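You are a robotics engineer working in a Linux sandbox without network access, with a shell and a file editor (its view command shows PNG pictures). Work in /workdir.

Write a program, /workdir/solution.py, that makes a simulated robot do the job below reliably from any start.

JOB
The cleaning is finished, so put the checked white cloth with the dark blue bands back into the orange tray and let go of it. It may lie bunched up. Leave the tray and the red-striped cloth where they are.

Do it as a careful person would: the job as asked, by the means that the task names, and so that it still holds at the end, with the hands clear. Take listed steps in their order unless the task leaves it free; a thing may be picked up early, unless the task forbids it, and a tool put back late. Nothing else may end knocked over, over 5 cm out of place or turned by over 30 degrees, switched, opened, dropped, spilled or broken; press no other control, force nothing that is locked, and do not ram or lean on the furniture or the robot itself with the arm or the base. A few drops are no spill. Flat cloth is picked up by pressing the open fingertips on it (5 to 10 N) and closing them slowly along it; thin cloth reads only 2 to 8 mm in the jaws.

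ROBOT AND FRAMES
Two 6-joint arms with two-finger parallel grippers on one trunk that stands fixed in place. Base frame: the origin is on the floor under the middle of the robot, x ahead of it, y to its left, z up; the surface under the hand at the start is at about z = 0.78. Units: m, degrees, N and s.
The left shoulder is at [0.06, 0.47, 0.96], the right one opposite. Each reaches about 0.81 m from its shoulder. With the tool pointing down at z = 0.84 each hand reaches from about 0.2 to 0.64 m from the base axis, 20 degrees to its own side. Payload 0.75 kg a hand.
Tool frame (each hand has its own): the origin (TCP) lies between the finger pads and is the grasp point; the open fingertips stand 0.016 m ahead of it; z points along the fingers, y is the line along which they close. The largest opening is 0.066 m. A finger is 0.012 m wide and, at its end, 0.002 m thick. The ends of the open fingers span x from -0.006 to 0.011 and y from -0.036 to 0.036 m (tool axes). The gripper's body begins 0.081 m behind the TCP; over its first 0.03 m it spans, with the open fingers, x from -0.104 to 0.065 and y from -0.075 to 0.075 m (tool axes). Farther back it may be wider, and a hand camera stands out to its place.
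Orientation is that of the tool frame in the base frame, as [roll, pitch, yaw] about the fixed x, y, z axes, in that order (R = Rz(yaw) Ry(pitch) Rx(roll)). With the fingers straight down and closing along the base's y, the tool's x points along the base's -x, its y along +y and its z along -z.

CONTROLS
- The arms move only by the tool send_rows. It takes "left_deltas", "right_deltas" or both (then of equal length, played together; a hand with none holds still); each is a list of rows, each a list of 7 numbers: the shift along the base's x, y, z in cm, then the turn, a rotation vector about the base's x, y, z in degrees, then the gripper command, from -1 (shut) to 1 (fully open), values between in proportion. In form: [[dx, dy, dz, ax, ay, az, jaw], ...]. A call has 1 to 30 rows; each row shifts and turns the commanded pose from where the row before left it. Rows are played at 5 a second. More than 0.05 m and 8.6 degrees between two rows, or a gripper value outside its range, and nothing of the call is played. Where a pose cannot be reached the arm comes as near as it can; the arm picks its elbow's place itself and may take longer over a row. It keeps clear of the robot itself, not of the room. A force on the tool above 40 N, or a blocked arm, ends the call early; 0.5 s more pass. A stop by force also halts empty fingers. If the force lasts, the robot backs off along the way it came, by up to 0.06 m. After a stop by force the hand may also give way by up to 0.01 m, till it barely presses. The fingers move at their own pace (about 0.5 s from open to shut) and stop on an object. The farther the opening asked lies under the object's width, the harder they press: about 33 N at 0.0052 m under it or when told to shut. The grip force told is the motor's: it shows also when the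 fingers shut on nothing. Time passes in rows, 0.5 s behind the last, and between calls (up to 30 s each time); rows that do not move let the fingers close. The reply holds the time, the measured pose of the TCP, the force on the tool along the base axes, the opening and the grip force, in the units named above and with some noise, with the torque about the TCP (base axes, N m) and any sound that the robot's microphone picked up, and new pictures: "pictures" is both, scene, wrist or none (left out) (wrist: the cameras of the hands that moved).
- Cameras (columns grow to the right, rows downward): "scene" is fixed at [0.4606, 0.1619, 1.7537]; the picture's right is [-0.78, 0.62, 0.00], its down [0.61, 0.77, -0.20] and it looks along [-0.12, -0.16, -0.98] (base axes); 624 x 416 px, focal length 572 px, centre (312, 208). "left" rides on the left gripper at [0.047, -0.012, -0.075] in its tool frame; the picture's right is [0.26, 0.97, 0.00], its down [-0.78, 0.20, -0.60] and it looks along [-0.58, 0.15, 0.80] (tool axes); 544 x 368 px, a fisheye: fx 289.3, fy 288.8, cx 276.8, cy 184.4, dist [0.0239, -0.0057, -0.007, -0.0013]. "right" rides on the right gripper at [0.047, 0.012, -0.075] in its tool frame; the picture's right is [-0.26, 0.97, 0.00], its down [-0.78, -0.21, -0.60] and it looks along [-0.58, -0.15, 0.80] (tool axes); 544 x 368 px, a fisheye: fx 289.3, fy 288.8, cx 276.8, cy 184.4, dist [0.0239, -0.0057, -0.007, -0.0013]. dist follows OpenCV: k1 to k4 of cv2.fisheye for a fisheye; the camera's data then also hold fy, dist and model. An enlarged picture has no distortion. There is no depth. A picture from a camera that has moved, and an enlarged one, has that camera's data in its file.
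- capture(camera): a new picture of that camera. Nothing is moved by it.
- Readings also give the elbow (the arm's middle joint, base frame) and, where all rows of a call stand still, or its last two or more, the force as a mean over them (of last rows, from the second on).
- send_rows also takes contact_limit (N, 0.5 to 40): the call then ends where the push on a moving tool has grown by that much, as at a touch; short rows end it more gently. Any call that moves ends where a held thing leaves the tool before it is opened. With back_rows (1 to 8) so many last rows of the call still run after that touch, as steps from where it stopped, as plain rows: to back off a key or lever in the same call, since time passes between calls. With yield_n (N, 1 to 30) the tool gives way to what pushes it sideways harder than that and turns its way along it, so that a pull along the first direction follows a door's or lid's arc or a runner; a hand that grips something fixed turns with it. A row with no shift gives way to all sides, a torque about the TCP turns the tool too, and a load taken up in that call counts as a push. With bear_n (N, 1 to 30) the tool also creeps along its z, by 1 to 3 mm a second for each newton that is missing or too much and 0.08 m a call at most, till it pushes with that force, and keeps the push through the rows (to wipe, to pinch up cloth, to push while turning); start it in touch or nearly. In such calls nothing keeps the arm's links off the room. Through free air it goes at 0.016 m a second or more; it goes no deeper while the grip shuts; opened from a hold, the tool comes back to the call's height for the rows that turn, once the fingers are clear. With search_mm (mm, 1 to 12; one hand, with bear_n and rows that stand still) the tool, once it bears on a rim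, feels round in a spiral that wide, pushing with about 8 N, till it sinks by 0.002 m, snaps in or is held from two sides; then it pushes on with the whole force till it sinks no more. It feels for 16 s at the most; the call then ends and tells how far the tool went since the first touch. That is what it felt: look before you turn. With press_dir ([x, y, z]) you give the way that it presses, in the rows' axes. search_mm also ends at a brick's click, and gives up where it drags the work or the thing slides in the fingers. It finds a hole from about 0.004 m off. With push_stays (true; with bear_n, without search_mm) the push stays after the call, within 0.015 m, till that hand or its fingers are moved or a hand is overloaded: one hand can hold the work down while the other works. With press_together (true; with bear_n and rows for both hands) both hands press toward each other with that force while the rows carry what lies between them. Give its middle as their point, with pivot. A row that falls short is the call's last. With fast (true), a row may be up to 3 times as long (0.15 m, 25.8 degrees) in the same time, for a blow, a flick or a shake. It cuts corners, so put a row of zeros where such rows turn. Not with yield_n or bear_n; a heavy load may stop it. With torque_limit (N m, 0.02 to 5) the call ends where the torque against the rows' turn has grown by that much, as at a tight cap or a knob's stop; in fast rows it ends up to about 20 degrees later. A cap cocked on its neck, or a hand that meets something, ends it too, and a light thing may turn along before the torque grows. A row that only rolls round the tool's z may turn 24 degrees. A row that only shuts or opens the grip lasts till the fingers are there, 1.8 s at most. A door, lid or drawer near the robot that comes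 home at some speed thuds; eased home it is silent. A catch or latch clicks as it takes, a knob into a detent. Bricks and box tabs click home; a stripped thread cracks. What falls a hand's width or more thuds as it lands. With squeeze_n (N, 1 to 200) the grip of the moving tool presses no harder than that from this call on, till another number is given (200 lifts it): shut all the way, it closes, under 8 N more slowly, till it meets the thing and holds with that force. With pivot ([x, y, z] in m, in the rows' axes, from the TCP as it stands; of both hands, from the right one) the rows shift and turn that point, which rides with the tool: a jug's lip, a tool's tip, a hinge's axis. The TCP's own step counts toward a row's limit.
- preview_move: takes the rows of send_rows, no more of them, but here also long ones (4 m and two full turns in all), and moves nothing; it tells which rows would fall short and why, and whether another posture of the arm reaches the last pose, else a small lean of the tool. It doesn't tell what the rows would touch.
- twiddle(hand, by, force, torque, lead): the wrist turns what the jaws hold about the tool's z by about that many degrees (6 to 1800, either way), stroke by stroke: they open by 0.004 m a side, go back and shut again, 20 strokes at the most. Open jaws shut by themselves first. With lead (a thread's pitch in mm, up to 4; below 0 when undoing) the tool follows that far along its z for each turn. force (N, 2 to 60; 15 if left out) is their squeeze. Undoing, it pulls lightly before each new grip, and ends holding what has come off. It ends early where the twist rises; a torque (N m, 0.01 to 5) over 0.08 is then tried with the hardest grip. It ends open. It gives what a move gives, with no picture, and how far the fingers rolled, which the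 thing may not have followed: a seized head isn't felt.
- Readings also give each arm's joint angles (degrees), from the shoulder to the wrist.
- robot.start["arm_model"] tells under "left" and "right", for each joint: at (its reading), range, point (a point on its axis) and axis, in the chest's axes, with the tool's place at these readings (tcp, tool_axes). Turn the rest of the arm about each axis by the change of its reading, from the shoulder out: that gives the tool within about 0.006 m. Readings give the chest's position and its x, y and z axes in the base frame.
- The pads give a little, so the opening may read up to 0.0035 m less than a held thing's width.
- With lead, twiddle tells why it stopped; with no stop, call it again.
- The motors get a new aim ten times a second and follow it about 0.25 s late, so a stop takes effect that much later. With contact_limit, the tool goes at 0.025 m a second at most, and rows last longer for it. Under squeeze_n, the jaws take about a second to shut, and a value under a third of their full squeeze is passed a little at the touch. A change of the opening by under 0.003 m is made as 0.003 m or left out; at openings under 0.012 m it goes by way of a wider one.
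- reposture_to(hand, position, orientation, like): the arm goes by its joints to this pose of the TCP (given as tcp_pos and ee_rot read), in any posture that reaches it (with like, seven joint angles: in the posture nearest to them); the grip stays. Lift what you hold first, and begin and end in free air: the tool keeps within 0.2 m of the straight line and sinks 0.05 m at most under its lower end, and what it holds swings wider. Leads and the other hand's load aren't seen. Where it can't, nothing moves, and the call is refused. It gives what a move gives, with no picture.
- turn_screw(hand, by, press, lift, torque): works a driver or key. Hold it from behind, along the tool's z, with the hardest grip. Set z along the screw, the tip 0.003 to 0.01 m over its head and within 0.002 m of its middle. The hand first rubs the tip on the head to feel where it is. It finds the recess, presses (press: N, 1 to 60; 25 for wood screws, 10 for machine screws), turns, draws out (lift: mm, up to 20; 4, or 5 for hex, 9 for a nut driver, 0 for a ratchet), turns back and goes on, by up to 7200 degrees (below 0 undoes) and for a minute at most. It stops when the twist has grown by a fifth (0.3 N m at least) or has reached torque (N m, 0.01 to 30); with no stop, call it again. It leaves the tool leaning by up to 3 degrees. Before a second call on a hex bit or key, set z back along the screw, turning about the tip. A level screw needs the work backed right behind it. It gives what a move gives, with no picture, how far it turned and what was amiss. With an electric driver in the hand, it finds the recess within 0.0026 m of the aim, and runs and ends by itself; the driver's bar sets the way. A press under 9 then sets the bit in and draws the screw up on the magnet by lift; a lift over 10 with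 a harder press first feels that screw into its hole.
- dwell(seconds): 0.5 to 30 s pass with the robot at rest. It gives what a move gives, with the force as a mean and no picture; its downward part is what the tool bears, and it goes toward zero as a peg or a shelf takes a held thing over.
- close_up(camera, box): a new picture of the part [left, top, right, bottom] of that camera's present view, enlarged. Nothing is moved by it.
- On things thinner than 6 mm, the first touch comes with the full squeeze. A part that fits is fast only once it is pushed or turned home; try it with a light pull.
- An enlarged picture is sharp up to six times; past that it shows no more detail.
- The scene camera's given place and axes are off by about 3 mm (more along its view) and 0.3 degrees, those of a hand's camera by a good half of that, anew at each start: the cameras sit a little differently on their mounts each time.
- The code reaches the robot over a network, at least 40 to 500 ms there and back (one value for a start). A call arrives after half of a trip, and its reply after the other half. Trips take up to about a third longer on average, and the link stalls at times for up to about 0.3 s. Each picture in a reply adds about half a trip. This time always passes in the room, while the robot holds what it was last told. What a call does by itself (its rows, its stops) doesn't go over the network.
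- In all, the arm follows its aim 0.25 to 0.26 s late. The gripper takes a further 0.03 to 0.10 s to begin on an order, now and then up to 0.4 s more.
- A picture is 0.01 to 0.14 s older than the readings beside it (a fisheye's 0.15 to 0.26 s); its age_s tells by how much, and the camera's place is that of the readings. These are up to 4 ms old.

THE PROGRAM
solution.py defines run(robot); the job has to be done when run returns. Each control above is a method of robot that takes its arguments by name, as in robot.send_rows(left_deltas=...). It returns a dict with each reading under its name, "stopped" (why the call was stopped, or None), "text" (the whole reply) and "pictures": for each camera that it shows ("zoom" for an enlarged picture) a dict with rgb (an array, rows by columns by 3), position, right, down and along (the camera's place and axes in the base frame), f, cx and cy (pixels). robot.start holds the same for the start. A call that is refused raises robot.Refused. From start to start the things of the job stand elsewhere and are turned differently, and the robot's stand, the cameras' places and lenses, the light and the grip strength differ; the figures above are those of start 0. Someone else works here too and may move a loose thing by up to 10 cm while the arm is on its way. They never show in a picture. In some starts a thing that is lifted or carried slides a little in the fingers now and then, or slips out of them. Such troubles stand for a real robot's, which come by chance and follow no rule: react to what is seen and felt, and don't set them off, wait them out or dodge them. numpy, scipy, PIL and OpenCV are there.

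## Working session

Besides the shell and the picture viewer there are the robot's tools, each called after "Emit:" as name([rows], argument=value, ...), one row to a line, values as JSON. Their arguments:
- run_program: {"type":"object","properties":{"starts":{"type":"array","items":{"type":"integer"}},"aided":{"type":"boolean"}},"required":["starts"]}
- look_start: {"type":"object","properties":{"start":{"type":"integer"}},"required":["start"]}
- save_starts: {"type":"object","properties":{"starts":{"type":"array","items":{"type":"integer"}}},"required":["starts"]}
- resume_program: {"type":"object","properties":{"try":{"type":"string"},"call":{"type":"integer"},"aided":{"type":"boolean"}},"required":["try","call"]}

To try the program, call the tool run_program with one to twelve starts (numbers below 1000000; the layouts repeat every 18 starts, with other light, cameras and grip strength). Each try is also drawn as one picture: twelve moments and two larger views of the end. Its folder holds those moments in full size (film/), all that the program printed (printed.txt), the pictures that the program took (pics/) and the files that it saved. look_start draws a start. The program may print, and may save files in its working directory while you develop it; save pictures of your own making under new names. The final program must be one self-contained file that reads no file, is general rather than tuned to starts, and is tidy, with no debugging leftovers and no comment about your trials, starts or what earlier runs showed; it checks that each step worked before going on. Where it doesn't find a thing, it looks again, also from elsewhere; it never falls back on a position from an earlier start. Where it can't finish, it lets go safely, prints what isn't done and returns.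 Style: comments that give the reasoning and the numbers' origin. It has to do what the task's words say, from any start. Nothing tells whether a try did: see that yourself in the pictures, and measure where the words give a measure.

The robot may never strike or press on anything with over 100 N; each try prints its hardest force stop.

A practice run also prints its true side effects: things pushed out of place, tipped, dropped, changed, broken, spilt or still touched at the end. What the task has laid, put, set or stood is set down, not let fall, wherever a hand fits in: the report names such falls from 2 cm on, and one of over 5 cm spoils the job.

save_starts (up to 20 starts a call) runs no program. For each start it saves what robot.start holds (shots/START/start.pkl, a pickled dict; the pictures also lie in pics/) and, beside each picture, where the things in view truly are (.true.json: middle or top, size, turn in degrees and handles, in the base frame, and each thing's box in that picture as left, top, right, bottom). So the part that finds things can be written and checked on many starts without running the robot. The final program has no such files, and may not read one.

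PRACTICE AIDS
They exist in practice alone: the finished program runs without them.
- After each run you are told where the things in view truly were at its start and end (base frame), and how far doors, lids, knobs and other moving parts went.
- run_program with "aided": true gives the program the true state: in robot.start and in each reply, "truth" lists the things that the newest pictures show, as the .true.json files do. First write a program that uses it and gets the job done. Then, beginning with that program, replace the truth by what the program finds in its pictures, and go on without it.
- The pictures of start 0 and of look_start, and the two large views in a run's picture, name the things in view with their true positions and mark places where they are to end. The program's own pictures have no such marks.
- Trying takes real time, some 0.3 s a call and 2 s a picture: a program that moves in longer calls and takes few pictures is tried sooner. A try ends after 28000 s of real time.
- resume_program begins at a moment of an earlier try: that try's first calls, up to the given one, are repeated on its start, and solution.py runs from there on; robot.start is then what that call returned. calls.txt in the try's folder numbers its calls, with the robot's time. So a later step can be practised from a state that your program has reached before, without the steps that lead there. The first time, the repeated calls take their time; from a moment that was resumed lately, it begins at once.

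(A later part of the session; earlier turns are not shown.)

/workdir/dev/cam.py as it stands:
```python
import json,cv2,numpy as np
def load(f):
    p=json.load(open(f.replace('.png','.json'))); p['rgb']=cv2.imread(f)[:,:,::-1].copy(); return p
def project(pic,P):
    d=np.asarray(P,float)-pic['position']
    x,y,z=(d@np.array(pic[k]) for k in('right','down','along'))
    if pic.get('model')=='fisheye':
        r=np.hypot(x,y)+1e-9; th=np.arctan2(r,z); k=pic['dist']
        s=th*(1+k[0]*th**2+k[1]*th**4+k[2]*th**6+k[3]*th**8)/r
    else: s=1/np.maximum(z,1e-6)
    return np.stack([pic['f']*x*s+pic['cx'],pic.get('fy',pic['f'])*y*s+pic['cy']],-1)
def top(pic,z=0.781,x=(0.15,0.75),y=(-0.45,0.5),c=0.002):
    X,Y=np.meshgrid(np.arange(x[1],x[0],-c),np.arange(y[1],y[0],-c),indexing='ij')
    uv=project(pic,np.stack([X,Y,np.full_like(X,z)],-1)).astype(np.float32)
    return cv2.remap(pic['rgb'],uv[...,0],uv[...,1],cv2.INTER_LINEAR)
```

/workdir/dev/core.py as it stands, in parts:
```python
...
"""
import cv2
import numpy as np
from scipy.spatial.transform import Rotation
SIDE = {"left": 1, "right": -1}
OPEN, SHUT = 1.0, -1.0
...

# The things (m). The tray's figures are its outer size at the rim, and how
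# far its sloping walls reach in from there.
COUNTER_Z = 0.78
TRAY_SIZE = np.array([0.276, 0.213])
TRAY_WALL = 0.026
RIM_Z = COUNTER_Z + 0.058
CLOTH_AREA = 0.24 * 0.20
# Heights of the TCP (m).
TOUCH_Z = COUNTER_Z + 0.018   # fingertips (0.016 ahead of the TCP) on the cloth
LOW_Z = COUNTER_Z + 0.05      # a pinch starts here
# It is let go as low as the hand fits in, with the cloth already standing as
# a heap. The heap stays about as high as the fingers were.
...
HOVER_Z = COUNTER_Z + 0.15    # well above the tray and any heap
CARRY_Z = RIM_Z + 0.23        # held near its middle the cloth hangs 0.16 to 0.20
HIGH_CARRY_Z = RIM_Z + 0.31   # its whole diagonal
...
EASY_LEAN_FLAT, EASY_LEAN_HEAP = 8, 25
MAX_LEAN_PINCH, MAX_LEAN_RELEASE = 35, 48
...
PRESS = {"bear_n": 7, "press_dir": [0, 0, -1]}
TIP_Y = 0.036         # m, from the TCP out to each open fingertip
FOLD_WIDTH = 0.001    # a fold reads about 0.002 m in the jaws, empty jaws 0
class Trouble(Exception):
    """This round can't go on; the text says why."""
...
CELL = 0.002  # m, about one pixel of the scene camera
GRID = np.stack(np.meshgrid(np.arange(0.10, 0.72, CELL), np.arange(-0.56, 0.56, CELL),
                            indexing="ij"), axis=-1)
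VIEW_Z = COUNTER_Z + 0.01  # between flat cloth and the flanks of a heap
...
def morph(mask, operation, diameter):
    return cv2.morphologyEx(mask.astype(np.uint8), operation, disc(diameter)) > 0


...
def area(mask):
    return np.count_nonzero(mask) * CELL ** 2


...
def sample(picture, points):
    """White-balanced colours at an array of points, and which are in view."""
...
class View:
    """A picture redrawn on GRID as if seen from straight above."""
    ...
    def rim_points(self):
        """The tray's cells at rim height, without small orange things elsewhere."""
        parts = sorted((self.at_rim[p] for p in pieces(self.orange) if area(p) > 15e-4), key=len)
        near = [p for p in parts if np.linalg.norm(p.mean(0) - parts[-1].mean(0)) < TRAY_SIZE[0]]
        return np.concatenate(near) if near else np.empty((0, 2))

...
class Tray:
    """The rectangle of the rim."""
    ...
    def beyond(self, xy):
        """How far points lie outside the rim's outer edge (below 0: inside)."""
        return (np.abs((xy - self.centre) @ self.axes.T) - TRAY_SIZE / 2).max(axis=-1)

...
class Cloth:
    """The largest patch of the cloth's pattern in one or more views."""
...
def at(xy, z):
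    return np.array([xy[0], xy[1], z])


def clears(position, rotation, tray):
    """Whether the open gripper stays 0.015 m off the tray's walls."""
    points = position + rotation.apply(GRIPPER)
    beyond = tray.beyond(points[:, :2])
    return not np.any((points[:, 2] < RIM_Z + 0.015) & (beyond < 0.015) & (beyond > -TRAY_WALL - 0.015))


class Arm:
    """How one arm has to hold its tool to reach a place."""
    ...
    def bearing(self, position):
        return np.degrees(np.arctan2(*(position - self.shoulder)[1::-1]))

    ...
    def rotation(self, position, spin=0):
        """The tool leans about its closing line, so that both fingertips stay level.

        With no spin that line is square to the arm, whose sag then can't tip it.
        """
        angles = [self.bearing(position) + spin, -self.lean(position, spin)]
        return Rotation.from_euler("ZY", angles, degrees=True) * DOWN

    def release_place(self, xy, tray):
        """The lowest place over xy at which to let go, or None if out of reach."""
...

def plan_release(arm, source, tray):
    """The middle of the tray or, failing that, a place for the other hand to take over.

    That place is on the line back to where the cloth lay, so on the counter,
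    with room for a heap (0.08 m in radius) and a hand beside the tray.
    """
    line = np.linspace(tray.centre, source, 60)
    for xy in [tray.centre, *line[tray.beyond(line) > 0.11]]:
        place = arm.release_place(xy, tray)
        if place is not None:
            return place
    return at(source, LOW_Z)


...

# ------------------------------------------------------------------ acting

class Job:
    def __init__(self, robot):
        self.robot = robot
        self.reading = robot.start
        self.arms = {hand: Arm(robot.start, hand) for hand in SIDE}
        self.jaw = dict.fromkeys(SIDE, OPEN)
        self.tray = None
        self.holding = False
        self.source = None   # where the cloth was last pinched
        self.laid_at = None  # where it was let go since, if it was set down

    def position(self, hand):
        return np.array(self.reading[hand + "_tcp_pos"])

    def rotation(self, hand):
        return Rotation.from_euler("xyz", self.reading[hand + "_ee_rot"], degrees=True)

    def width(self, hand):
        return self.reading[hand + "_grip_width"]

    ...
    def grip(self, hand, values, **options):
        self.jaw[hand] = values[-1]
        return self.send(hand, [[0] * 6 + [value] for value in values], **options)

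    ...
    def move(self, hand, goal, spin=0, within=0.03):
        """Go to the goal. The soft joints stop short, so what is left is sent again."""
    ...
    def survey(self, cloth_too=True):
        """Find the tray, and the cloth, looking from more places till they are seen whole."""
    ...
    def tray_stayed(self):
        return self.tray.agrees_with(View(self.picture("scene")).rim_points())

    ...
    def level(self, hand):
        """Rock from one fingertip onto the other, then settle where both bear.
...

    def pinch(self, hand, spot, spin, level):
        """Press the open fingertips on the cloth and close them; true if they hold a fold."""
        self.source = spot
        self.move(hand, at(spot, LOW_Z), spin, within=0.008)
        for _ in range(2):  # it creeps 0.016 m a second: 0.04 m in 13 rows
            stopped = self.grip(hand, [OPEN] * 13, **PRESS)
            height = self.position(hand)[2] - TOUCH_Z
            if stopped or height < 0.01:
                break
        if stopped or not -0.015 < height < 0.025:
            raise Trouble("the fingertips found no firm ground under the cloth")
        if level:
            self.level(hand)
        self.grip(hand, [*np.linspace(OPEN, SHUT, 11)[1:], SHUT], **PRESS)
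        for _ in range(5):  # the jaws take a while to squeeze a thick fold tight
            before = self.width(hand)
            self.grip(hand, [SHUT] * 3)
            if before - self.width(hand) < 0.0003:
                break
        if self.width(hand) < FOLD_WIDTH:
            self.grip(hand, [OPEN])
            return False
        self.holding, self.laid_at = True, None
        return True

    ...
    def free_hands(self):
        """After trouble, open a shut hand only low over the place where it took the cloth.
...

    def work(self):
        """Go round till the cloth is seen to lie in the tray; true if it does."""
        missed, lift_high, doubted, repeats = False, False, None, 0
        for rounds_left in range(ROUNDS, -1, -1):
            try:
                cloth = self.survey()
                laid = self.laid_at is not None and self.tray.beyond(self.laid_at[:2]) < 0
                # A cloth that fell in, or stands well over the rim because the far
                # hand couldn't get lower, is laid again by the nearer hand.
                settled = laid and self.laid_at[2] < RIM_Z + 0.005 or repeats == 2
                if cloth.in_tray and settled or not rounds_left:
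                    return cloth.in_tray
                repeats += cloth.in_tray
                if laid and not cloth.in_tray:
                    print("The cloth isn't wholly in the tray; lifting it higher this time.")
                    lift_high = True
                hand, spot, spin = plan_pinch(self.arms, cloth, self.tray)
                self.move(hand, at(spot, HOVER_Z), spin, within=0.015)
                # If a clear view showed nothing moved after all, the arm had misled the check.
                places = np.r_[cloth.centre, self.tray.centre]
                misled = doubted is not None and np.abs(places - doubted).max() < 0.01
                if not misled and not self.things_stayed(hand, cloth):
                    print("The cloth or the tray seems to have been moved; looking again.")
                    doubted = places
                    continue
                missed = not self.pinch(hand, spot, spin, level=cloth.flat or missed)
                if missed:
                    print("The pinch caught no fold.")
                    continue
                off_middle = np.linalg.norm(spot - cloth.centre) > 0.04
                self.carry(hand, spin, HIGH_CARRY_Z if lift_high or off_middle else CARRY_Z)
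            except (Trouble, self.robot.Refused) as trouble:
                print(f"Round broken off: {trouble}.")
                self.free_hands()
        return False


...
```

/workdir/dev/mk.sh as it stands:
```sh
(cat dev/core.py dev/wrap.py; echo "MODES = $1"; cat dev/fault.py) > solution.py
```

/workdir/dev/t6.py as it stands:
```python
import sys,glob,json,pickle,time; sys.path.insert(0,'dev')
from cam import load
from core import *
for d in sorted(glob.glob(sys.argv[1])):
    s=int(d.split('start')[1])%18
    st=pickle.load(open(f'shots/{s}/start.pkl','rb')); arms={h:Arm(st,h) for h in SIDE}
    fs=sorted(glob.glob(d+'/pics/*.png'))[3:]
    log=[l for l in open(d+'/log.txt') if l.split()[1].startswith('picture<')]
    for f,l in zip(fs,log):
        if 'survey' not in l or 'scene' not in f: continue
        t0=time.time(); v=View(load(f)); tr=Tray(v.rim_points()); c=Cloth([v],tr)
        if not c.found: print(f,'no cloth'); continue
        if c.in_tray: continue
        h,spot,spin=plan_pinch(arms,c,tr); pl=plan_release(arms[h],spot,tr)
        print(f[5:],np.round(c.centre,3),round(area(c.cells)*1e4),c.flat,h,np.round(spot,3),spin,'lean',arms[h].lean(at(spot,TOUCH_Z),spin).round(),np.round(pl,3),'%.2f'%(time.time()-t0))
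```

Emit:
run_program(starts=[1800,1802,1803,1805,1807,1812], aided=true)

```text
start 1800: the program ran to its end; ended at 101 s after 55 calls; force stops 0; side effects: none; picture: runs/013_start1800/film.png
truly, at the start (base frame, m): checked cloth middle [0.372, -0.162, 0.781], its own corners [[0.253, -0.057, 0.781], [0.248, -0.256, 0.781], [0.486, -0.262, 0.781], [0.491, -0.063, 0.781]], 100% lying open; tray top [0.331, 0.185, 0.784], turned 75.0 degrees; orange tray middle [0.331, 0.185, 0.809], turned 75.0 degrees; sponge middle [0.55, 0.22, 0.796]; nail brush middle [0.56, 0.31, 0.797], turned 5.0 degrees; red-striped cloth middle [0.615, 0.065, 0.781], its own corners [[0.504, 0.154, 0.782], [0.515, -0.039, 0.782], [0.725, -0.02, 0.781], [0.712, 0.17, 0.782]], 97% lying open; yellow spray head middle [0.721, -0.112, 0.88], turned -170.0 degrees; water sprayer middle [0.705, -0.115, 0.851], turned -170.0 degrees; bathroom cleaner trigger middle [0.743, 0.254, 1.005], turned to -0.0 degrees (shut 0.0, open 20.0); empty soap carton middle [0.556, 0.434, 0.797], turned -104.0 degrees
truly, at the end (base frame, m): checked cloth middle [0.349, 0.198, 0.809], its own corners [[0.385, 0.247, 0.786], [0.257, 0.181, 0.787], [0.289, 0.209, 0.785], [0.381, 0.184, 0.789]], 27% lying open; tray top [0.331, 0.185, 0.784], turned 75.0 degrees; laundry capsule middle [0.541, 0.583, 0.794], turned 4.0 degrees; empty soap carton middle [0.556, 0.434, 0.797], turned -104.0 degrees; laundry capsule middle [0.539, 0.626, 0.794], turned -2.0 degrees; capsule box middle [0.57, 0.605, 0.8], turned -90.0 degrees; laundry capsule middle [0.601, 0.584, 0.794], turned -4.0 degrees; nail brush middle [0.56, 0.31, 0.797], turned 5.0 degrees; laundry capsule middle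 [0.6, 0.627, 0.794], turned 3.0 degrees; orange tray middle [0.331, 0.185, 0.809], turned 75.0 degrees; sponge middle [0.55, 0.22, 0.796]; blue bath jug middle [0.73, 0.518, 0.84], turned -150.0 degrees
truly, parts that move: bathroom cleaner trigger turns from 0 (shut) to 20 (open) degrees: -0 at the start, -0 to -0 on the way, -0 at the end; left cupboard door turns from 0 (shut) to 100 (open) degrees: 0 at the start, 0 to 0 on the way, 0 at the end; top counter drawer slides from 0 (shut) to 420 (open) mm: 0 at the start, 0 to 0 on the way, 0 at the end
FAULT ('slip', 0.032, 1.0)
Round broken off: the cloth slipped out of the fingers.
Done: the checked cloth lies in the orange tray and the hands are clear.

start 1802: the program ran to its end; ended at 97 s after 54 calls; force stops 0; side effects: none; picture: runs/013_start1802/film.png
truly, at the start (base frame, m): checked cloth middle [0.372, -0.162, 0.781], its own corners [[0.253, -0.057, 0.781], [0.248, -0.256, 0.781], [0.486, -0.262, 0.781], [0.491, -0.063, 0.781]], 100% lying open; tray top [0.317, 0.111, 0.784], turned 90.0 degrees; orange tray middle [0.317, 0.111, 0.809], turned 90.0 degrees; sponge middle [0.55, 0.22, 0.796]; nail brush middle [0.56, 0.31, 0.797], turned 5.0 degrees; red-striped cloth middle [0.615, 0.065, 0.781], its own corners [[0.504, 0.154, 0.782], [0.515, -0.039, 0.782], [0.725, -0.02, 0.781], [0.712, 0.17, 0.782]], 97% lying open; yellow spray head middle [0.721, -0.112, 0.88], turned -170.0 degrees; bathroom cleaner trigger middle [0.743, 0.254, 1.005], turned to -0.0 degrees (shut 0.0, open 20.0)
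truly, at the end (base frame, m): checked cloth middle [0.319, 0.134, 0.808], its own corners [[0.291, 0.197, 0.788], [0.31, 0.08, 0.785], [0.321, 0.118, 0.785], [0.307, 0.177, 0.791]], 24% lying open; tray top [0.317, 0.111, 0.784], turned 90.0 degrees; laundry capsule middle [0.541, 0.583, 0.794], turned 4.0 degrees; empty soap carton middle [0.556, 0.434, 0.797], turned -104.0 degrees; laundry capsule middle [0.539, 0.626, 0.794], turned -2.0 degrees; capsule box middle [0.57, 0.605, 0.8], turned -90.0 degrees; laundry capsule middle [0.601, 0.584, 0.794], turned -4.0 degrees; nail brush middle [0.56, 0.31, 0.797], turned 5.0 degrees; laundry capsule middle [0.6, 0.627, 0.794], turned 3.0 degrees; sponge middle [0.55, 0.22, 0.796]; blue bath jug middle [0.73, 0.518, 0.84], turned -150.0 degrees
truly, parts that move: bathroom cleaner trigger turns from 0 (shut) to 20 (open) degrees: -0 at the start, -0 to -0 on the way, -0 at the end; red trigger turns from 0 (shut) to 20 (open) degrees: -0 at the start, -0 to -0 on the way, -0 at the end; left cupboard door turns from 0 (shut) to 100 (open) degrees: 0 at the start, 0 to 0 on the way, 0 at the end; top counter drawer slides from 0 (shut) to 420 (open) mm: 0 at the start, 0 to 0 on the way, 0 at the end
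FAULT ('slip', -0.032, 1.0)
Round broken off: the cloth slipped out of the fingers.
Done: the checked cloth lies in the orange tray and the hands are clear.

start 1803: the program ran to its end; ended at 105 s after 55 calls; force stops 0; side effects: none; picture: runs/013_start1803/film.png
truly, at the start (base frame, m): checked cloth middle [0.372, -0.162, 0.781], its own corners [[0.253, -0.057, 0.781], [0.248, -0.256, 0.781], [0.486, -0.262, 0.781], [0.491, -0.063, 0.781]], 100% lying open; tray top [0.348, 0.14, 0.784], turned 84.0 degrees; orange tray middle [0.348, 0.14, 0.809], turned 84.0 degrees; sponge middle [0.55, 0.22, 0.796]; nail brush middle [0.56, 0.31, 0.797], turned 5.0 degrees; red-striped cloth middle [0.615, 0.065, 0.781], its own corners [[0.504, 0.154, 0.782], [0.515, -0.039, 0.782], [0.725, -0.02, 0.781], [0.712, 0.17, 0.782]], 97% lying open; yellow spray head middle [0.721, -0.112, 0.88], turned -170.0 degrees; water sprayer middle [0.705, -0.115, 0.851], turned -170.0 degrees; bathroom cleaner trigger middle [0.743, 0.254, 1.005], turned to -0.0 degrees (shut 0.0, open 20.0)
truly, at the end (base frame, m): checked cloth middle [0.366, 0.159, 0.807], its own corners [[0.417, 0.162, 0.785], [0.328, 0.18, 0.787], [0.375, 0.153, 0.79], [0.386, 0.204, 0.789]], 26% lying open; tray top [0.348, 0.14, 0.784], turned 84.0 degrees; laundry capsule middle [0.541, 0.583, 0.794], turned 4.0 degrees; empty soap carton middle [0.556, 0.434, 0.797], turned -104.0 degrees; laundry capsule middle [0.539, 0.626, 0.794], turned -2.0 degrees; capsule box middle [0.57, 0.605, 0.8], turned -90.0 degrees; laundry capsule middle [0.601, 0.584, 0.794], turned -4.0 degrees; nail brush middle [0.56, 0.31, 0.797], turned 5.0 degrees; sponge middle [0.55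, 0.22, 0.796]; blue bath jug middle [0.73, 0.518, 0.84], turned -150.0 degrees
truly, parts that move: bathroom cleaner trigger turns from 0 (shut) to 20 (open) degrees: -0 at the start, -0 to -0 on the way, -0 at the end; left cupboard door turns from 0 (shut) to 100 (open) degrees: 0 at the start, 0 to 0 on the way, 0 at the end; top counter drawer slides from 0 (shut) to 420 (open) mm: 0 at the start, 0 to 0 on the way, 0 at the end
FAULT ('slip', -0.005, 1.0)
Round broken off: the cloth slipped out of the fingers.
Done: the checked cloth lies in the orange tray and the hands are clear.

start 1805: the program ran to its end; ended at 102 s after 54 calls; force stops 0; side effects: none; picture: runs/013_start1805/film.png
truly, at the start (base frame, m): checked cloth middle [0.372, -0.112, 0.781], its own corners [[0.253, -0.007, 0.781], [0.248, -0.206, 0.781], [0.486, -0.212, 0.781], [0.491, -0.013, 0.781]], 100% lying open; tray top [0.352, 0.144, 0.784], turned 84.0 degrees; orange tray middle [0.352, 0.144, 0.809], turned 84.0 degrees; sponge middle [0.55, 0.27, 0.796]; yellow spray head middle [0.721, -0.062, 0.88], turned -170.0 degrees; red-striped cloth middle [0.615, 0.115, 0.781], its own corners [[0.504, 0.204, 0.782], [0.516, 0.011, 0.782], [0.725, 0.03, 0.781], [0.712, 0.22, 0.782]], 97% lying open; nail brush middle [0.56, 0.36, 0.797], turned 5.0 degrees; water sprayer middle [0.705, -0.065, 0.851], turned -170.0 degrees; bathroom cleaner trigger middle [0.743, 0.304, 1.005], turned to -0.0 degrees (shut 0.0, open 20.0)
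truly, at the end (base frame, m): checked cloth middle [0.36, 0.167, 0.799], its own corners [[0.418, 0.168, 0.789], [0.323, 0.16, 0.786], [0.385, 0.204, 0.789], [0.404, 0.187, 0.794]], 27% lying open; tray top [0.352, 0.144, 0.784], turned 84.0 degrees; empty soap carton middle [0.556, 0.484, 0.797], turned -104.0 degrees; laundry capsule middle [0.541, 0.633, 0.794], turned 4.0 degrees; nail brush middle [0.56, 0.36, 0.797], turned 5.0 degrees; laundry capsule middle [0.539, 0.676, 0.794], turned -2.0 degrees; capsule box middle [0.57, 0.655, 0.8], turned -90.0 degrees; laundry capsule middle [0.601, 0.634, 0.794], turned -4.0 degrees; sponge middle [0.55, 0.27, 0.796]; laundry capsule middle [0.6, 0.677, 0.794], turned 3.0 degrees; bathroom cleaner trigger middle [0.743, 0.304, 1.005], turned to -0.0 degrees (shut 0.0, open 20.0); orange tray middle [0.352, 0.144, 0.809], turned 84.0 degrees
truly, parts that move: bathroom cleaner trigger turns from 0 (shut) to 20 (open) degrees: -0 at the start, -0 to -0 on the way, -0 at the end; left cupboard door turns from 0 (shut) to 100 (open) degrees: 0 at the start, 0 to 0 on the way, 0 at the end; top counter drawer slides from 0 (shut) to 420 (open) mm: 0 at the start, 0 to 0 on the way, 0 at the end
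FAULT ('slip', -0.001, 1.0)
Round broken off: the cloth slipped out of the fingers.
Done: the checked cloth lies in the orange tray and the hands are clear.

start 1807: the program ran to its end; ended at 96 s after 52 calls; force stops 0; side effects: none; picture: runs/013_start1807/film.png
truly, at the start (base frame, m): checked cloth middle [0.423, -0.162, 0.781], its own corners [[0.303, -0.057, 0.781], [0.298, -0.256, 0.781], [0.536, -0.262, 0.781], [0.541, -0.063, 0.781]], 100% lying open; tray top [0.384, 0.118, 0.784], turned -83.0 degrees; orange tray middle [0.384, 0.118, 0.809], turned -83.0 degrees; sponge middle [0.6, 0.22, 0.796]; nail brush middle [0.61, 0.31, 0.797], turned 5.0 degrees; red-striped cloth middle [0.665, 0.065, 0.781], its own corners [[0.554, 0.154, 0.782], [0.566, -0.039, 0.782], [0.775, -0.02, 0.781], [0.762, 0.17, 0.782]], 97% lying open
truly, at the end (base frame, m): checked cloth middle [0.383, 0.091, 0.803], its own corners [[0.377, 0.119, 0.792], [0.353, 0.06, 0.789], [0.422, 0.128, 0.785], [0.333, 0.125, 0.788]], 30% lying open; tray top [0.384, 0.118, 0.784], turned -83.0 degrees
truly, parts that move: red trigger turns from 0 (shut) to 20 (open) degrees: -0 at the start, -0 to -0 on the way, -0 at the end; left cupboard door turns from 0 (shut) to 100 (open) degrees: 0 at the start, 0 to 0 on the way, 0 at the end; bathroom cleaner trigger turns from 0 (shut) to 20 (open) degrees: -0 at the start, -0 to -0 on the way, -0 at the end
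FAULT ('slip', -0.024, 1.0)
Round broken off: the cloth slipped out of the fingers.
Done: the checked cloth lies in the orange tray and the hands are clear.

start 1812: the program ran to its end; ended at 68 s after 42 calls; force stops 0; side effects: none; picture: runs/013_start1812/film.png
truly, at the start (base frame, m): checked cloth middle [0.422, -0.162, 0.781], its own corners [[0.303, -0.057, 0.781], [0.298, -0.256, 0.781], [0.536, -0.262, 0.781], [0.541, -0.063, 0.781]], 100% lying open; tray top [0.389, 0.133, 0.784], turned -75.0 degrees; orange tray middle [0.389, 0.133, 0.809], turned -75.0 degrees; sponge middle [0.6, 0.22, 0.796]; nail brush middle [0.61, 0.31, 0.797], turned 5.0 degrees; red-striped cloth middle [0.665, 0.065, 0.781], its own corners [[0.554, 0.154, 0.782], [0.565, -0.039, 0.782], [0.775, -0.02, 0.781], [0.762, 0.17, 0.782]], 97% lying open; yellow spray head middle [0.771, -0.112, 0.88], turned -170.0 degrees; water sprayer middle [0.755, -0.115, 0.851], turned -170.0 degrees
truly, at the end (base frame, m): checked cloth middle [0.405, 0.004, 0.827], its own corners [[0.438, 0.013, 0.799], [0.298, -0.014, 0.816], [0.509, 0.013, 0.808], [0.37, 0.079, 0.785]], 28% lying open; tray top [0.389, 0.133, 0.784], turned -75.0 degrees; empty soap carton middle [0.606, 0.434, 0.797], turned -104.0 degrees; capsule box middle [0.62, 0.605, 0.8], turned -90.0 degrees; nail brush middle [0.61, 0.31, 0.797], turned 5.0 degrees
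truly, parts that move: left cupboard door turns from 0 (shut) to 100 (open) degrees: 0 at the start, 0 to 0 on the way, 0 at the end
FAULT ('slip', -0.01, 1.0)
Round broken off: the cloth slipped out of the fingers.
Round broken off: no hand can pinch the cloth where it lies.
Round broken off: no hand can pinch the cloth where it lies.
Round broken off: no hand can pinch the cloth where it lies.
Round broken off: no hand can pinch the cloth where it lies.
Round broken off: no hand can pinch the cloth where it lies.
Round broken off: no hand can pinch the cloth where it lies.
Round broken off: no hand can pinch the cloth where it lies.
Round broken off: no hand can pinch the cloth where it lies.
Round broken off: no hand can pinch the cloth where it lies.
Not done: the checked cloth does not lie wholly in the orange tray.
```

```bash
cd /workdir; ls runs/013_start1812/pics | tail -12; python3 - <<'E'
import sys,glob,pickle; sys.path.insert(0,'dev')
from cam import load
from core import *
from PIL import Image
fs=sorted(glob.glob('runs/013_start1812/pics/*scene.png'))
tr=Tray(View(load(fs[1])).rim_points())
p=load(fs[-1]); v=View(p); c=Cloth([v],tr)
print(c.centre,area(c.cells)*1e4,tr.beyond(GRID[c.cells]).min(),tr.beyond(GRID[c.cells]).max())
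col,_=sample(p,np.dstack([GRID,np.full(GRID.shape[:2],VIEW_Z)])); col=np.clip(col,0,255).astype(np.uint8)
e=c.cells^morph(c.cells,cv2.MORPH_ERODE,0.004); col[e]=(0,255,0); col[np.abs(tr.beyond(GRID))<0.001]=(0,0,255)
top=cv2.resize(col[::-1,::-1][60:260,130:380],None,fx=2.08,fy=2.08)
Image.fromarray(np.hstack([p['rgb'],top[:416]])).save('dev/s.png')
E
```

```text
046_scene.json
046_scene.png
047_scene.json
047_scene.png
048_scene.json
048_scene.png
049_scene.json
049_scene.png
050_scene.json
050_scene.png
051_scene.json
051_scene.png
[0.39094683 0.00696012] 132.4 -0.08565207987644427 0.04424832933666689
```

View /workdir/dev/s.png

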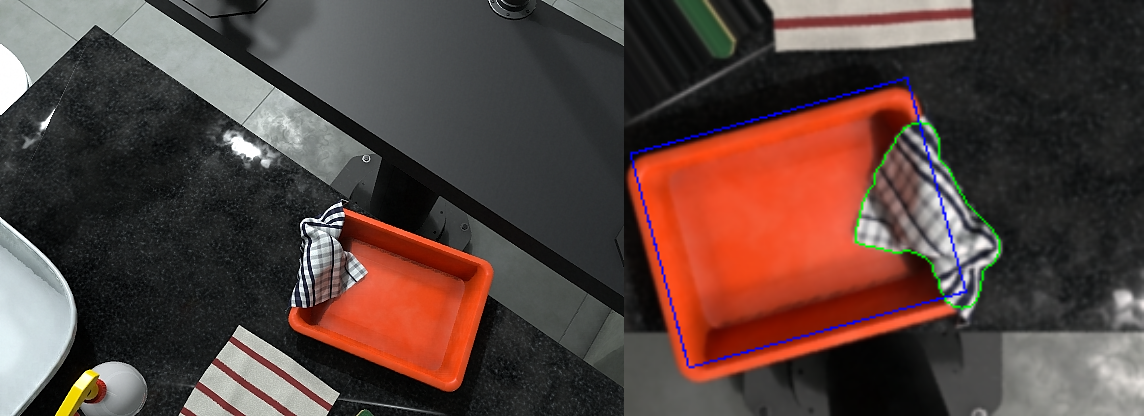

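```bash
cd /workdir; cp dev/core.py dev/core_v13.py; python3 - <<'E'
p='dev/core.py'; s=open(p).read()
def rep(a,b):
    global s
    assert s.count(a)==1,(s.count(a),a)
    s=s.replace(a,b)
rep('''import cv2
import numpy''','''from typing import NamedTuple

import cv2
import numpy''')
rep('''# The things (m). The tray's figures are its outer size at the rim, and how
# far its sloping walls reach in from there.''','''# The things (m). The tray's figures are its outer size at the rim, and how
# far its sloping walls and the flat of its rim reach in from there.''')
rep('''TRAY_WALL = 0.026
''','''TRAY_WALL, TRAY_RIM = 0.026, 0.012
''')
rep('''TOUCH_Z = COUNTER_Z + 0.018   # fingertips (0.016 ahead of the TCP) on the cloth
LOW_Z = COUNTER_Z + 0.05      # a pinch starts here
''','''TOUCH = 0.018                 # over the ground, with the fingertips (0.016 ahead) on cloth
APPROACH = np.array([0, 0, 0.032])  # a pinch starts so much higher: a sagging arm stays clear
''')
i=s.index('def plan_release('); j=s.index('# ------------------------------------------------------------------ acting')
s=s[:i]+'''class Pinch(NamedTuple):
    hand: str
    place: np.ndarray  # of the TCP, with the fingertips on the cloth
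    spin: float


def plan_release(arm, source, tray):
    """The middle of the tray, else a place for the other hand to take over, else None.

    That place is on the line back to where the cloth lay, so on the counter,
    with room for a heap (0.08 m in radius) and a hand beside the tray.
    """
    line = np.linspace(tray.centre, source, 60)
    for xy in [tray.centre, *line[tray.beyond(line) > 0.11]]:
        place = arm.release_place(xy, tray)
        if place is not None:
            return place
    return None


def hand_over_cost(arm, cloth, tray):
    """Nothing for an arm that reaches the tray, a little for one that helps the other."""
    goal = plan_release(arm, cloth.centre, tray)
    if goal is not None and tray.beyond(goal[:2]) < 0:
        return 0
    nearer = goal is not None and np.linalg.norm(goal[:2] - cloth.centre) > 0.05
    # Just making a heap of flat cloth helps too; putting a heap back is the last choice.
    return 0.04 if nearer or cloth.flat else 1


def plan_pinch(arms, cloth, tray):
    """A pinch near the cloth's middle, well inside its hem and clear of the tray's walls.

    Costs count as metres off the middle, from which the cloth hangs shortest.
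    45 degrees of spin or 2 of extra lean are worth 0.01 m.
    """
    depth = cv2.distanceTransform(cloth.cells.astype(np.uint8), cv2.DIST_L2, 3) * CELL
    spots = GRID[::4, ::4][depth[::4, ::4] >= min(0.03, 0.4 * depth.max())]
    offsets = np.linalg.norm(spots - cloth.centre, axis=1)
    easy_lean = EASY_LEAN_FLAT if cloth.flat else EASY_LEAN_HEAP
    best, least = None, np.inf
    for hand, arm in arms.items():
        hand_over = hand_over_cost(arm, cloth, tray)
        for k in np.argsort(offsets):
            place = at(spots[k], COUNTER_Z + TOUCH)
            for spin in (0, 30, -30, 60, -60, 90):
                lean = arm.lean(place, spin)
                cost = offsets[k] + hand_over + 0.01 * (abs(spin) / 45 + max(0, lean - easy_lean) / 2)
                if cost < least and lean <= MAX_LEAN_PINCH and clears(place, arm.rotation(place, spin), tray):
                    best, least = Pinch(hand, place, spin), cost
            if offsets[k] > least:
                break
    return best or plan_rim_pinch(arms, cloth, tray)


def plan_rim_pinch(arms, cloth, tray):
    """Cloth that hangs over the rim is pinched on it. Closing along it can't catch the tray."""
    spots = GRID[cloth.cells & (np.abs(tray.beyond(GRID) + TRAY_RIM / 2) < CELL)]
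    options = []
    if len(spots):
        spot = (spots[np.linalg.norm(spots - cloth.centre, axis=1).argmin()] - tray.centre) @ tray.axes.T
        across = np.argmax(np.abs(spot) - TRAY_SIZE / 2)
        room = TRAY_SIZE[1 - across] / 2 - TIP_Y - TRAY_WALL  # both tips stay off the round corners
        spot[1 - across] = np.clip(spot[1 - across], -room, room)
        place = at(tray.centre + spot @ tray.axes, RIM_Z + TOUCH)
        heading = np.degrees(np.arctan2(*tray.axes[across, ::-1]))
        for hand, arm in arms.items():
            spin = (heading - arm.bearing(place) + 90) % 180 - 90
            if arm.lean(place, spin) <= MAX_LEAN_PINCH:
                options.append(Pinch(hand, place, spin))
    if not options:
        raise Trouble("no hand can pinch the cloth where it lies")
    return min(options, key=lambda pinch: hand_over_cost(arms[pinch.hand], cloth, tray))


'''+s[j:]
rep('''        self.source = None   # where the cloth was last pinched
        self.laid_at = None  # where it was let go since, if it was set down
''','''        self.pinch = None    # the latest one
        self.laid_at = None  # where the cloth was let go since, if it was set down
''')
i=s.index('    def pinch(self, hand'); j=s.index('    def work(self)')
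s=s[:i]+'''    def pick_up(self, level):
        """Press the open fingertips on the cloth and close them; true if they hold a fold."""
        hand, place, spin = self.pinch
        self.move(hand, place + APPROACH, spin, within=0.008)
        for _ in range(2):  # it creeps 0.016 m a second: 0.04 m in 13 rows
            stopped = self.grip(hand, [OPEN] * 13, **PRESS)
            height = self.position(hand)[2] - place[2]
            if stopped or height < 0.01:
                break
        if stopped or not -0.015 < height < 0.025:
            raise Trouble("the fingertips found no firm ground under the cloth")
        if level and place[2] < RIM_Z:  # rocking would slide off the rim
            self.level(hand)
        self.grip(hand, [*np.linspace(OPEN, SHUT, 11)[1:], SHUT], **PRESS)
        for _ in range(5):  # the jaws take a while to squeeze a thick fold tight
            before = self.width(hand)
            self.grip(hand, [SHUT] * 3)
            if before - self.width(hand) < 0.0003:
                break
        if self.width(hand) < FOLD_WIDTH:
            self.grip(hand, [OPEN])
            return False
        self.holding, self.laid_at = True, None
        return True

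    def set_down(self, hand, place, spin=0):
        """Lower the cloth till it lies as a heap under the fingers, then let go."""
        self.move(hand, place, spin, within=0.008)
        self.holding = False
        self.grip(hand, [-0.5, 0, OPEN])

    def put_back(self):
        hand, place, spin = self.pinch
        self.move(hand, at(place, max(self.position(hand)[2], CARRY_Z)), spin)
        self.set_down(hand, place + APPROACH, spin)

    def carry(self, height):
        """Take the pinched cloth to the tray or toward it, watching that the tray stays."""
        hand, source, spin = self.pinch
        self.move(hand, at(source, height), spin, within=0.02)
        for _ in range(3):
            if self.tray_stayed():
                place = plan_release(self.arms[hand], source[:2], self.tray)
                if place is None:
                    self.put_back()
                    return
                self.move(hand, at(place, height), within=0.015)
                if self.tray_stayed():
                    self.move(hand, at(place, HOVER_Z))
                    if self.tray_stayed():
                        self.set_down(hand, place)
                        self.laid_at = place
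                        return
                    self.move(hand, at(place, height))
            print("The tray has been moved; finding it again.")
            self.survey(cloth_too=False)
        raise Trouble("the tray doesn't stay in one place")

    def free_hand(self):
        """After trouble, open a shut hand only low over the place where it took the cloth.

        A last corner can read as empty jaws, and would fall if let go up high.
        """
        self.holding = False
        if SHUT in self.jaw.values():
            try:
                self.put_back()
            except (Trouble, self.robot.Refused) as trouble:
                print(f"While putting the cloth back: {trouble}.")
                self.grip(self.pinch.hand, [OPEN])

'''+s[j:]
rep('''                hand, spot, spin = plan_pinch(self.arms, cloth, self.tray)
                self.move(hand, at(spot, HOVER_Z), spin, within=0.015)
''','''                hand, place, spin = self.pinch = plan_pinch(self.arms, cloth, self.tray)
                self.move(hand, at(place, HOVER_Z), spin, within=0.015)
''')
rep('missed = not self.pinch(hand, spot, spin, level=cloth.flat or missed)','missed = not self.pick_up(level=cloth.flat or missed)')
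rep('''                off_middle = np.linalg.norm(spot - cloth.centre) > 0.04
                self.carry(hand, spin, HIGH_CARRY_Z if lift_high or off_middle else CARRY_Z)
''','''                off_middle = np.linalg.norm(place[:2] - cloth.centre) > 0.04
                self.carry(HIGH_CARRY_Z if lift_high or off_middle else CARRY_Z)
''')
rep('''                self.free_hands()
''','''                self.free_hand()
                lift_high = True  # a cloth that fell may have any part on top
''')
open(p,'w').write(s)
t=open('dev/t6.py').read()
t=t.replace("h,spot,spin=plan_pinch(arms,c,tr); pl=","h,spot,spin=plan_pinch(arms,c,tr); spot=spot[:2]; pl=").replace('TOUCH_Z','COUNTER_Z+TOUCH')
open('dev/t6.py','w').write(t)
E
grep -n 'LOW_Z\|TOUCH_Z\|self.source' dev/core.py
python3 dev/t6.py 'runs/012*' > dev/plan_after.txt 2>&1; diff <(awk '{$NF="";print}' dev/plan_before.txt) <(awk '{$NF="";print}' dev/plan_after.txt) && echo same plans
python3 - <<'E'
import sys,glob,pickle; sys.path.insert(0,'dev')
from cam import load
from core import *
from PIL import Image
fs=sorted(glob.glob('runs/013_start1812/pics/*scene.png'))
tr=Tray(View(load(fs[1])).rim_points())
p=load(fs[-1]); v=View(p); c=Cloth([v],tr)
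st=pickle.load(open('shots/12/start.pkl','rb')); arms={h:Arm(st,h) for h in SIDE}
pn=plan_pinch(arms,c,tr); print(pn, arms[pn.hand].lean(pn.place,pn.spin), arms[pn.hand].rotation(pn.place,pn.spin).apply([0,1,0]), tr.axes)
# rim profile at rim height
p=load(fs[1]); col,_=sample(p,np.dstack([GRID,np.full(GRID.shape[:2],RIM_Z)])); col=np.clip(col,0,255).astype(np.uint8)
i,j=((tr.centre-GRID[0,0])/CELL).astype(int)
top=cv2.resize(col[i-75:i+75,j-90:j+90],None,fx=5,fy=5,interpolation=cv2.INTER_CUBIC)
G=cv2.resize(GRID[i-75:i+75,j-90:j+90],None,fx=5,fy=5)
for d in (0,-0.012): top[(np.abs(tr.beyond(G)-d)<0.0002)&((np.indices(top.shape[:2]).sum(0)//20)%2==0)]=(0,0,255)
Image.fromarray(top).save('dev/s.png')
E
```

```text
same plans
Pinch(hand='left', place=array([ 0.39 , -0.002,  0.856]), spin=np.float64(-19.611740783567257)) 4.5 [9.64326173e-01 2.64716890e-01 1.24900090e-16] [[-0.26471689  0.96432617]
 [-0.96432617 -0.26471689]]
```

View /workdir/dev/s.png

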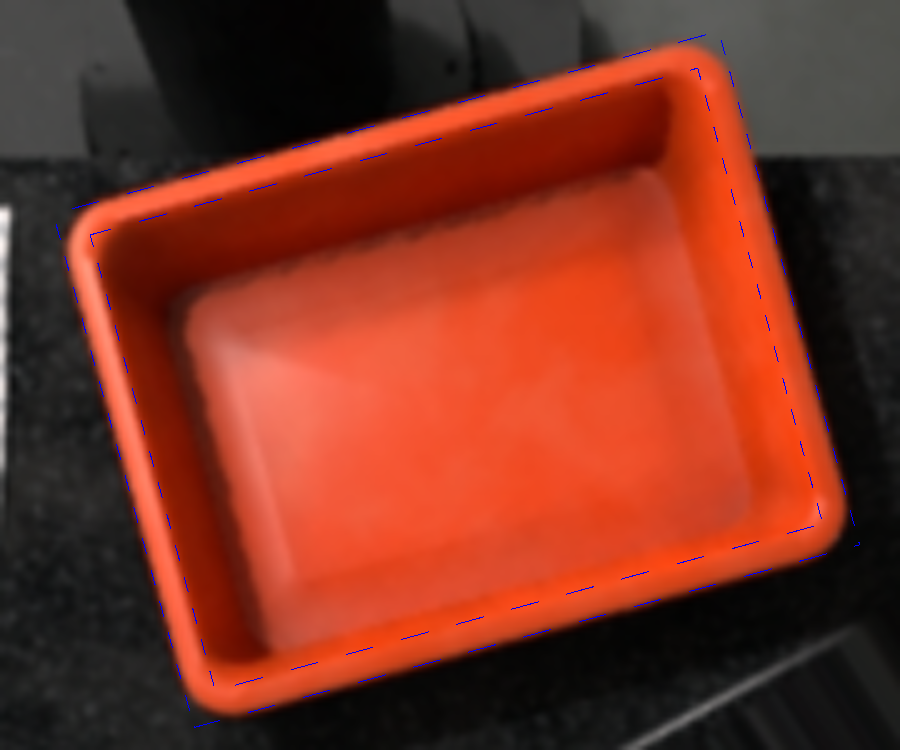

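```bash
cd /workdir; python3 - <<'E'
p='dev/core.py'; s=open(p).read()
def rep(a,b):
    global s
    assert s.count(a)==1,(s.count(a),a)
    s=s.replace(a,b)
i=s.index('    def pick_up(self'); j=s.index('        for _ in range(5):  # the jaws take')
s=s[:i]+'''    def press_down(self, hand, place):
        for _ in range(2):  # it creeps 0.016 m a second: 0.04 m in 13 rows
            stopped = self.grip(hand, [OPEN] * 13, **PRESS)
            height = self.position(hand)[2] - place[2]
            if stopped or height < 0.01:
                break
        if stopped or not -0.015 < height < 0.025:
            raise Trouble("the fingertips found no firm ground under the cloth")

    def pick_up(self, level):
        """Set the open fingertips on the cloth and close them; true if they hold a fold."""
        hand, place, spin = self.pinch
        closing = [*np.linspace(OPEN, SHUT, 11)[1:], SHUT]
        self.move(hand, place + APPROACH, spin, within=0.008)
        if place[2] > RIM_Z:  # a press on its overhanging rim could tip the tray
            self.move(hand, place, spin, within=0.004)
            self.grip(hand, closing)
        else:
            self.press_down(hand, place)
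            if level:
                self.level(hand)
            self.grip(hand, closing, **PRESS)
'''+s[j:]
rep("how\n# far its sloping walls and the flat of its rim reach in from there.","how\n# far its sloping walls and the rim's lip reach in from there.")
open(p,'w').write(s)
E
sh dev/mk.sh "$(cat dev/modes.txt)"
```

```text
(no output)
```

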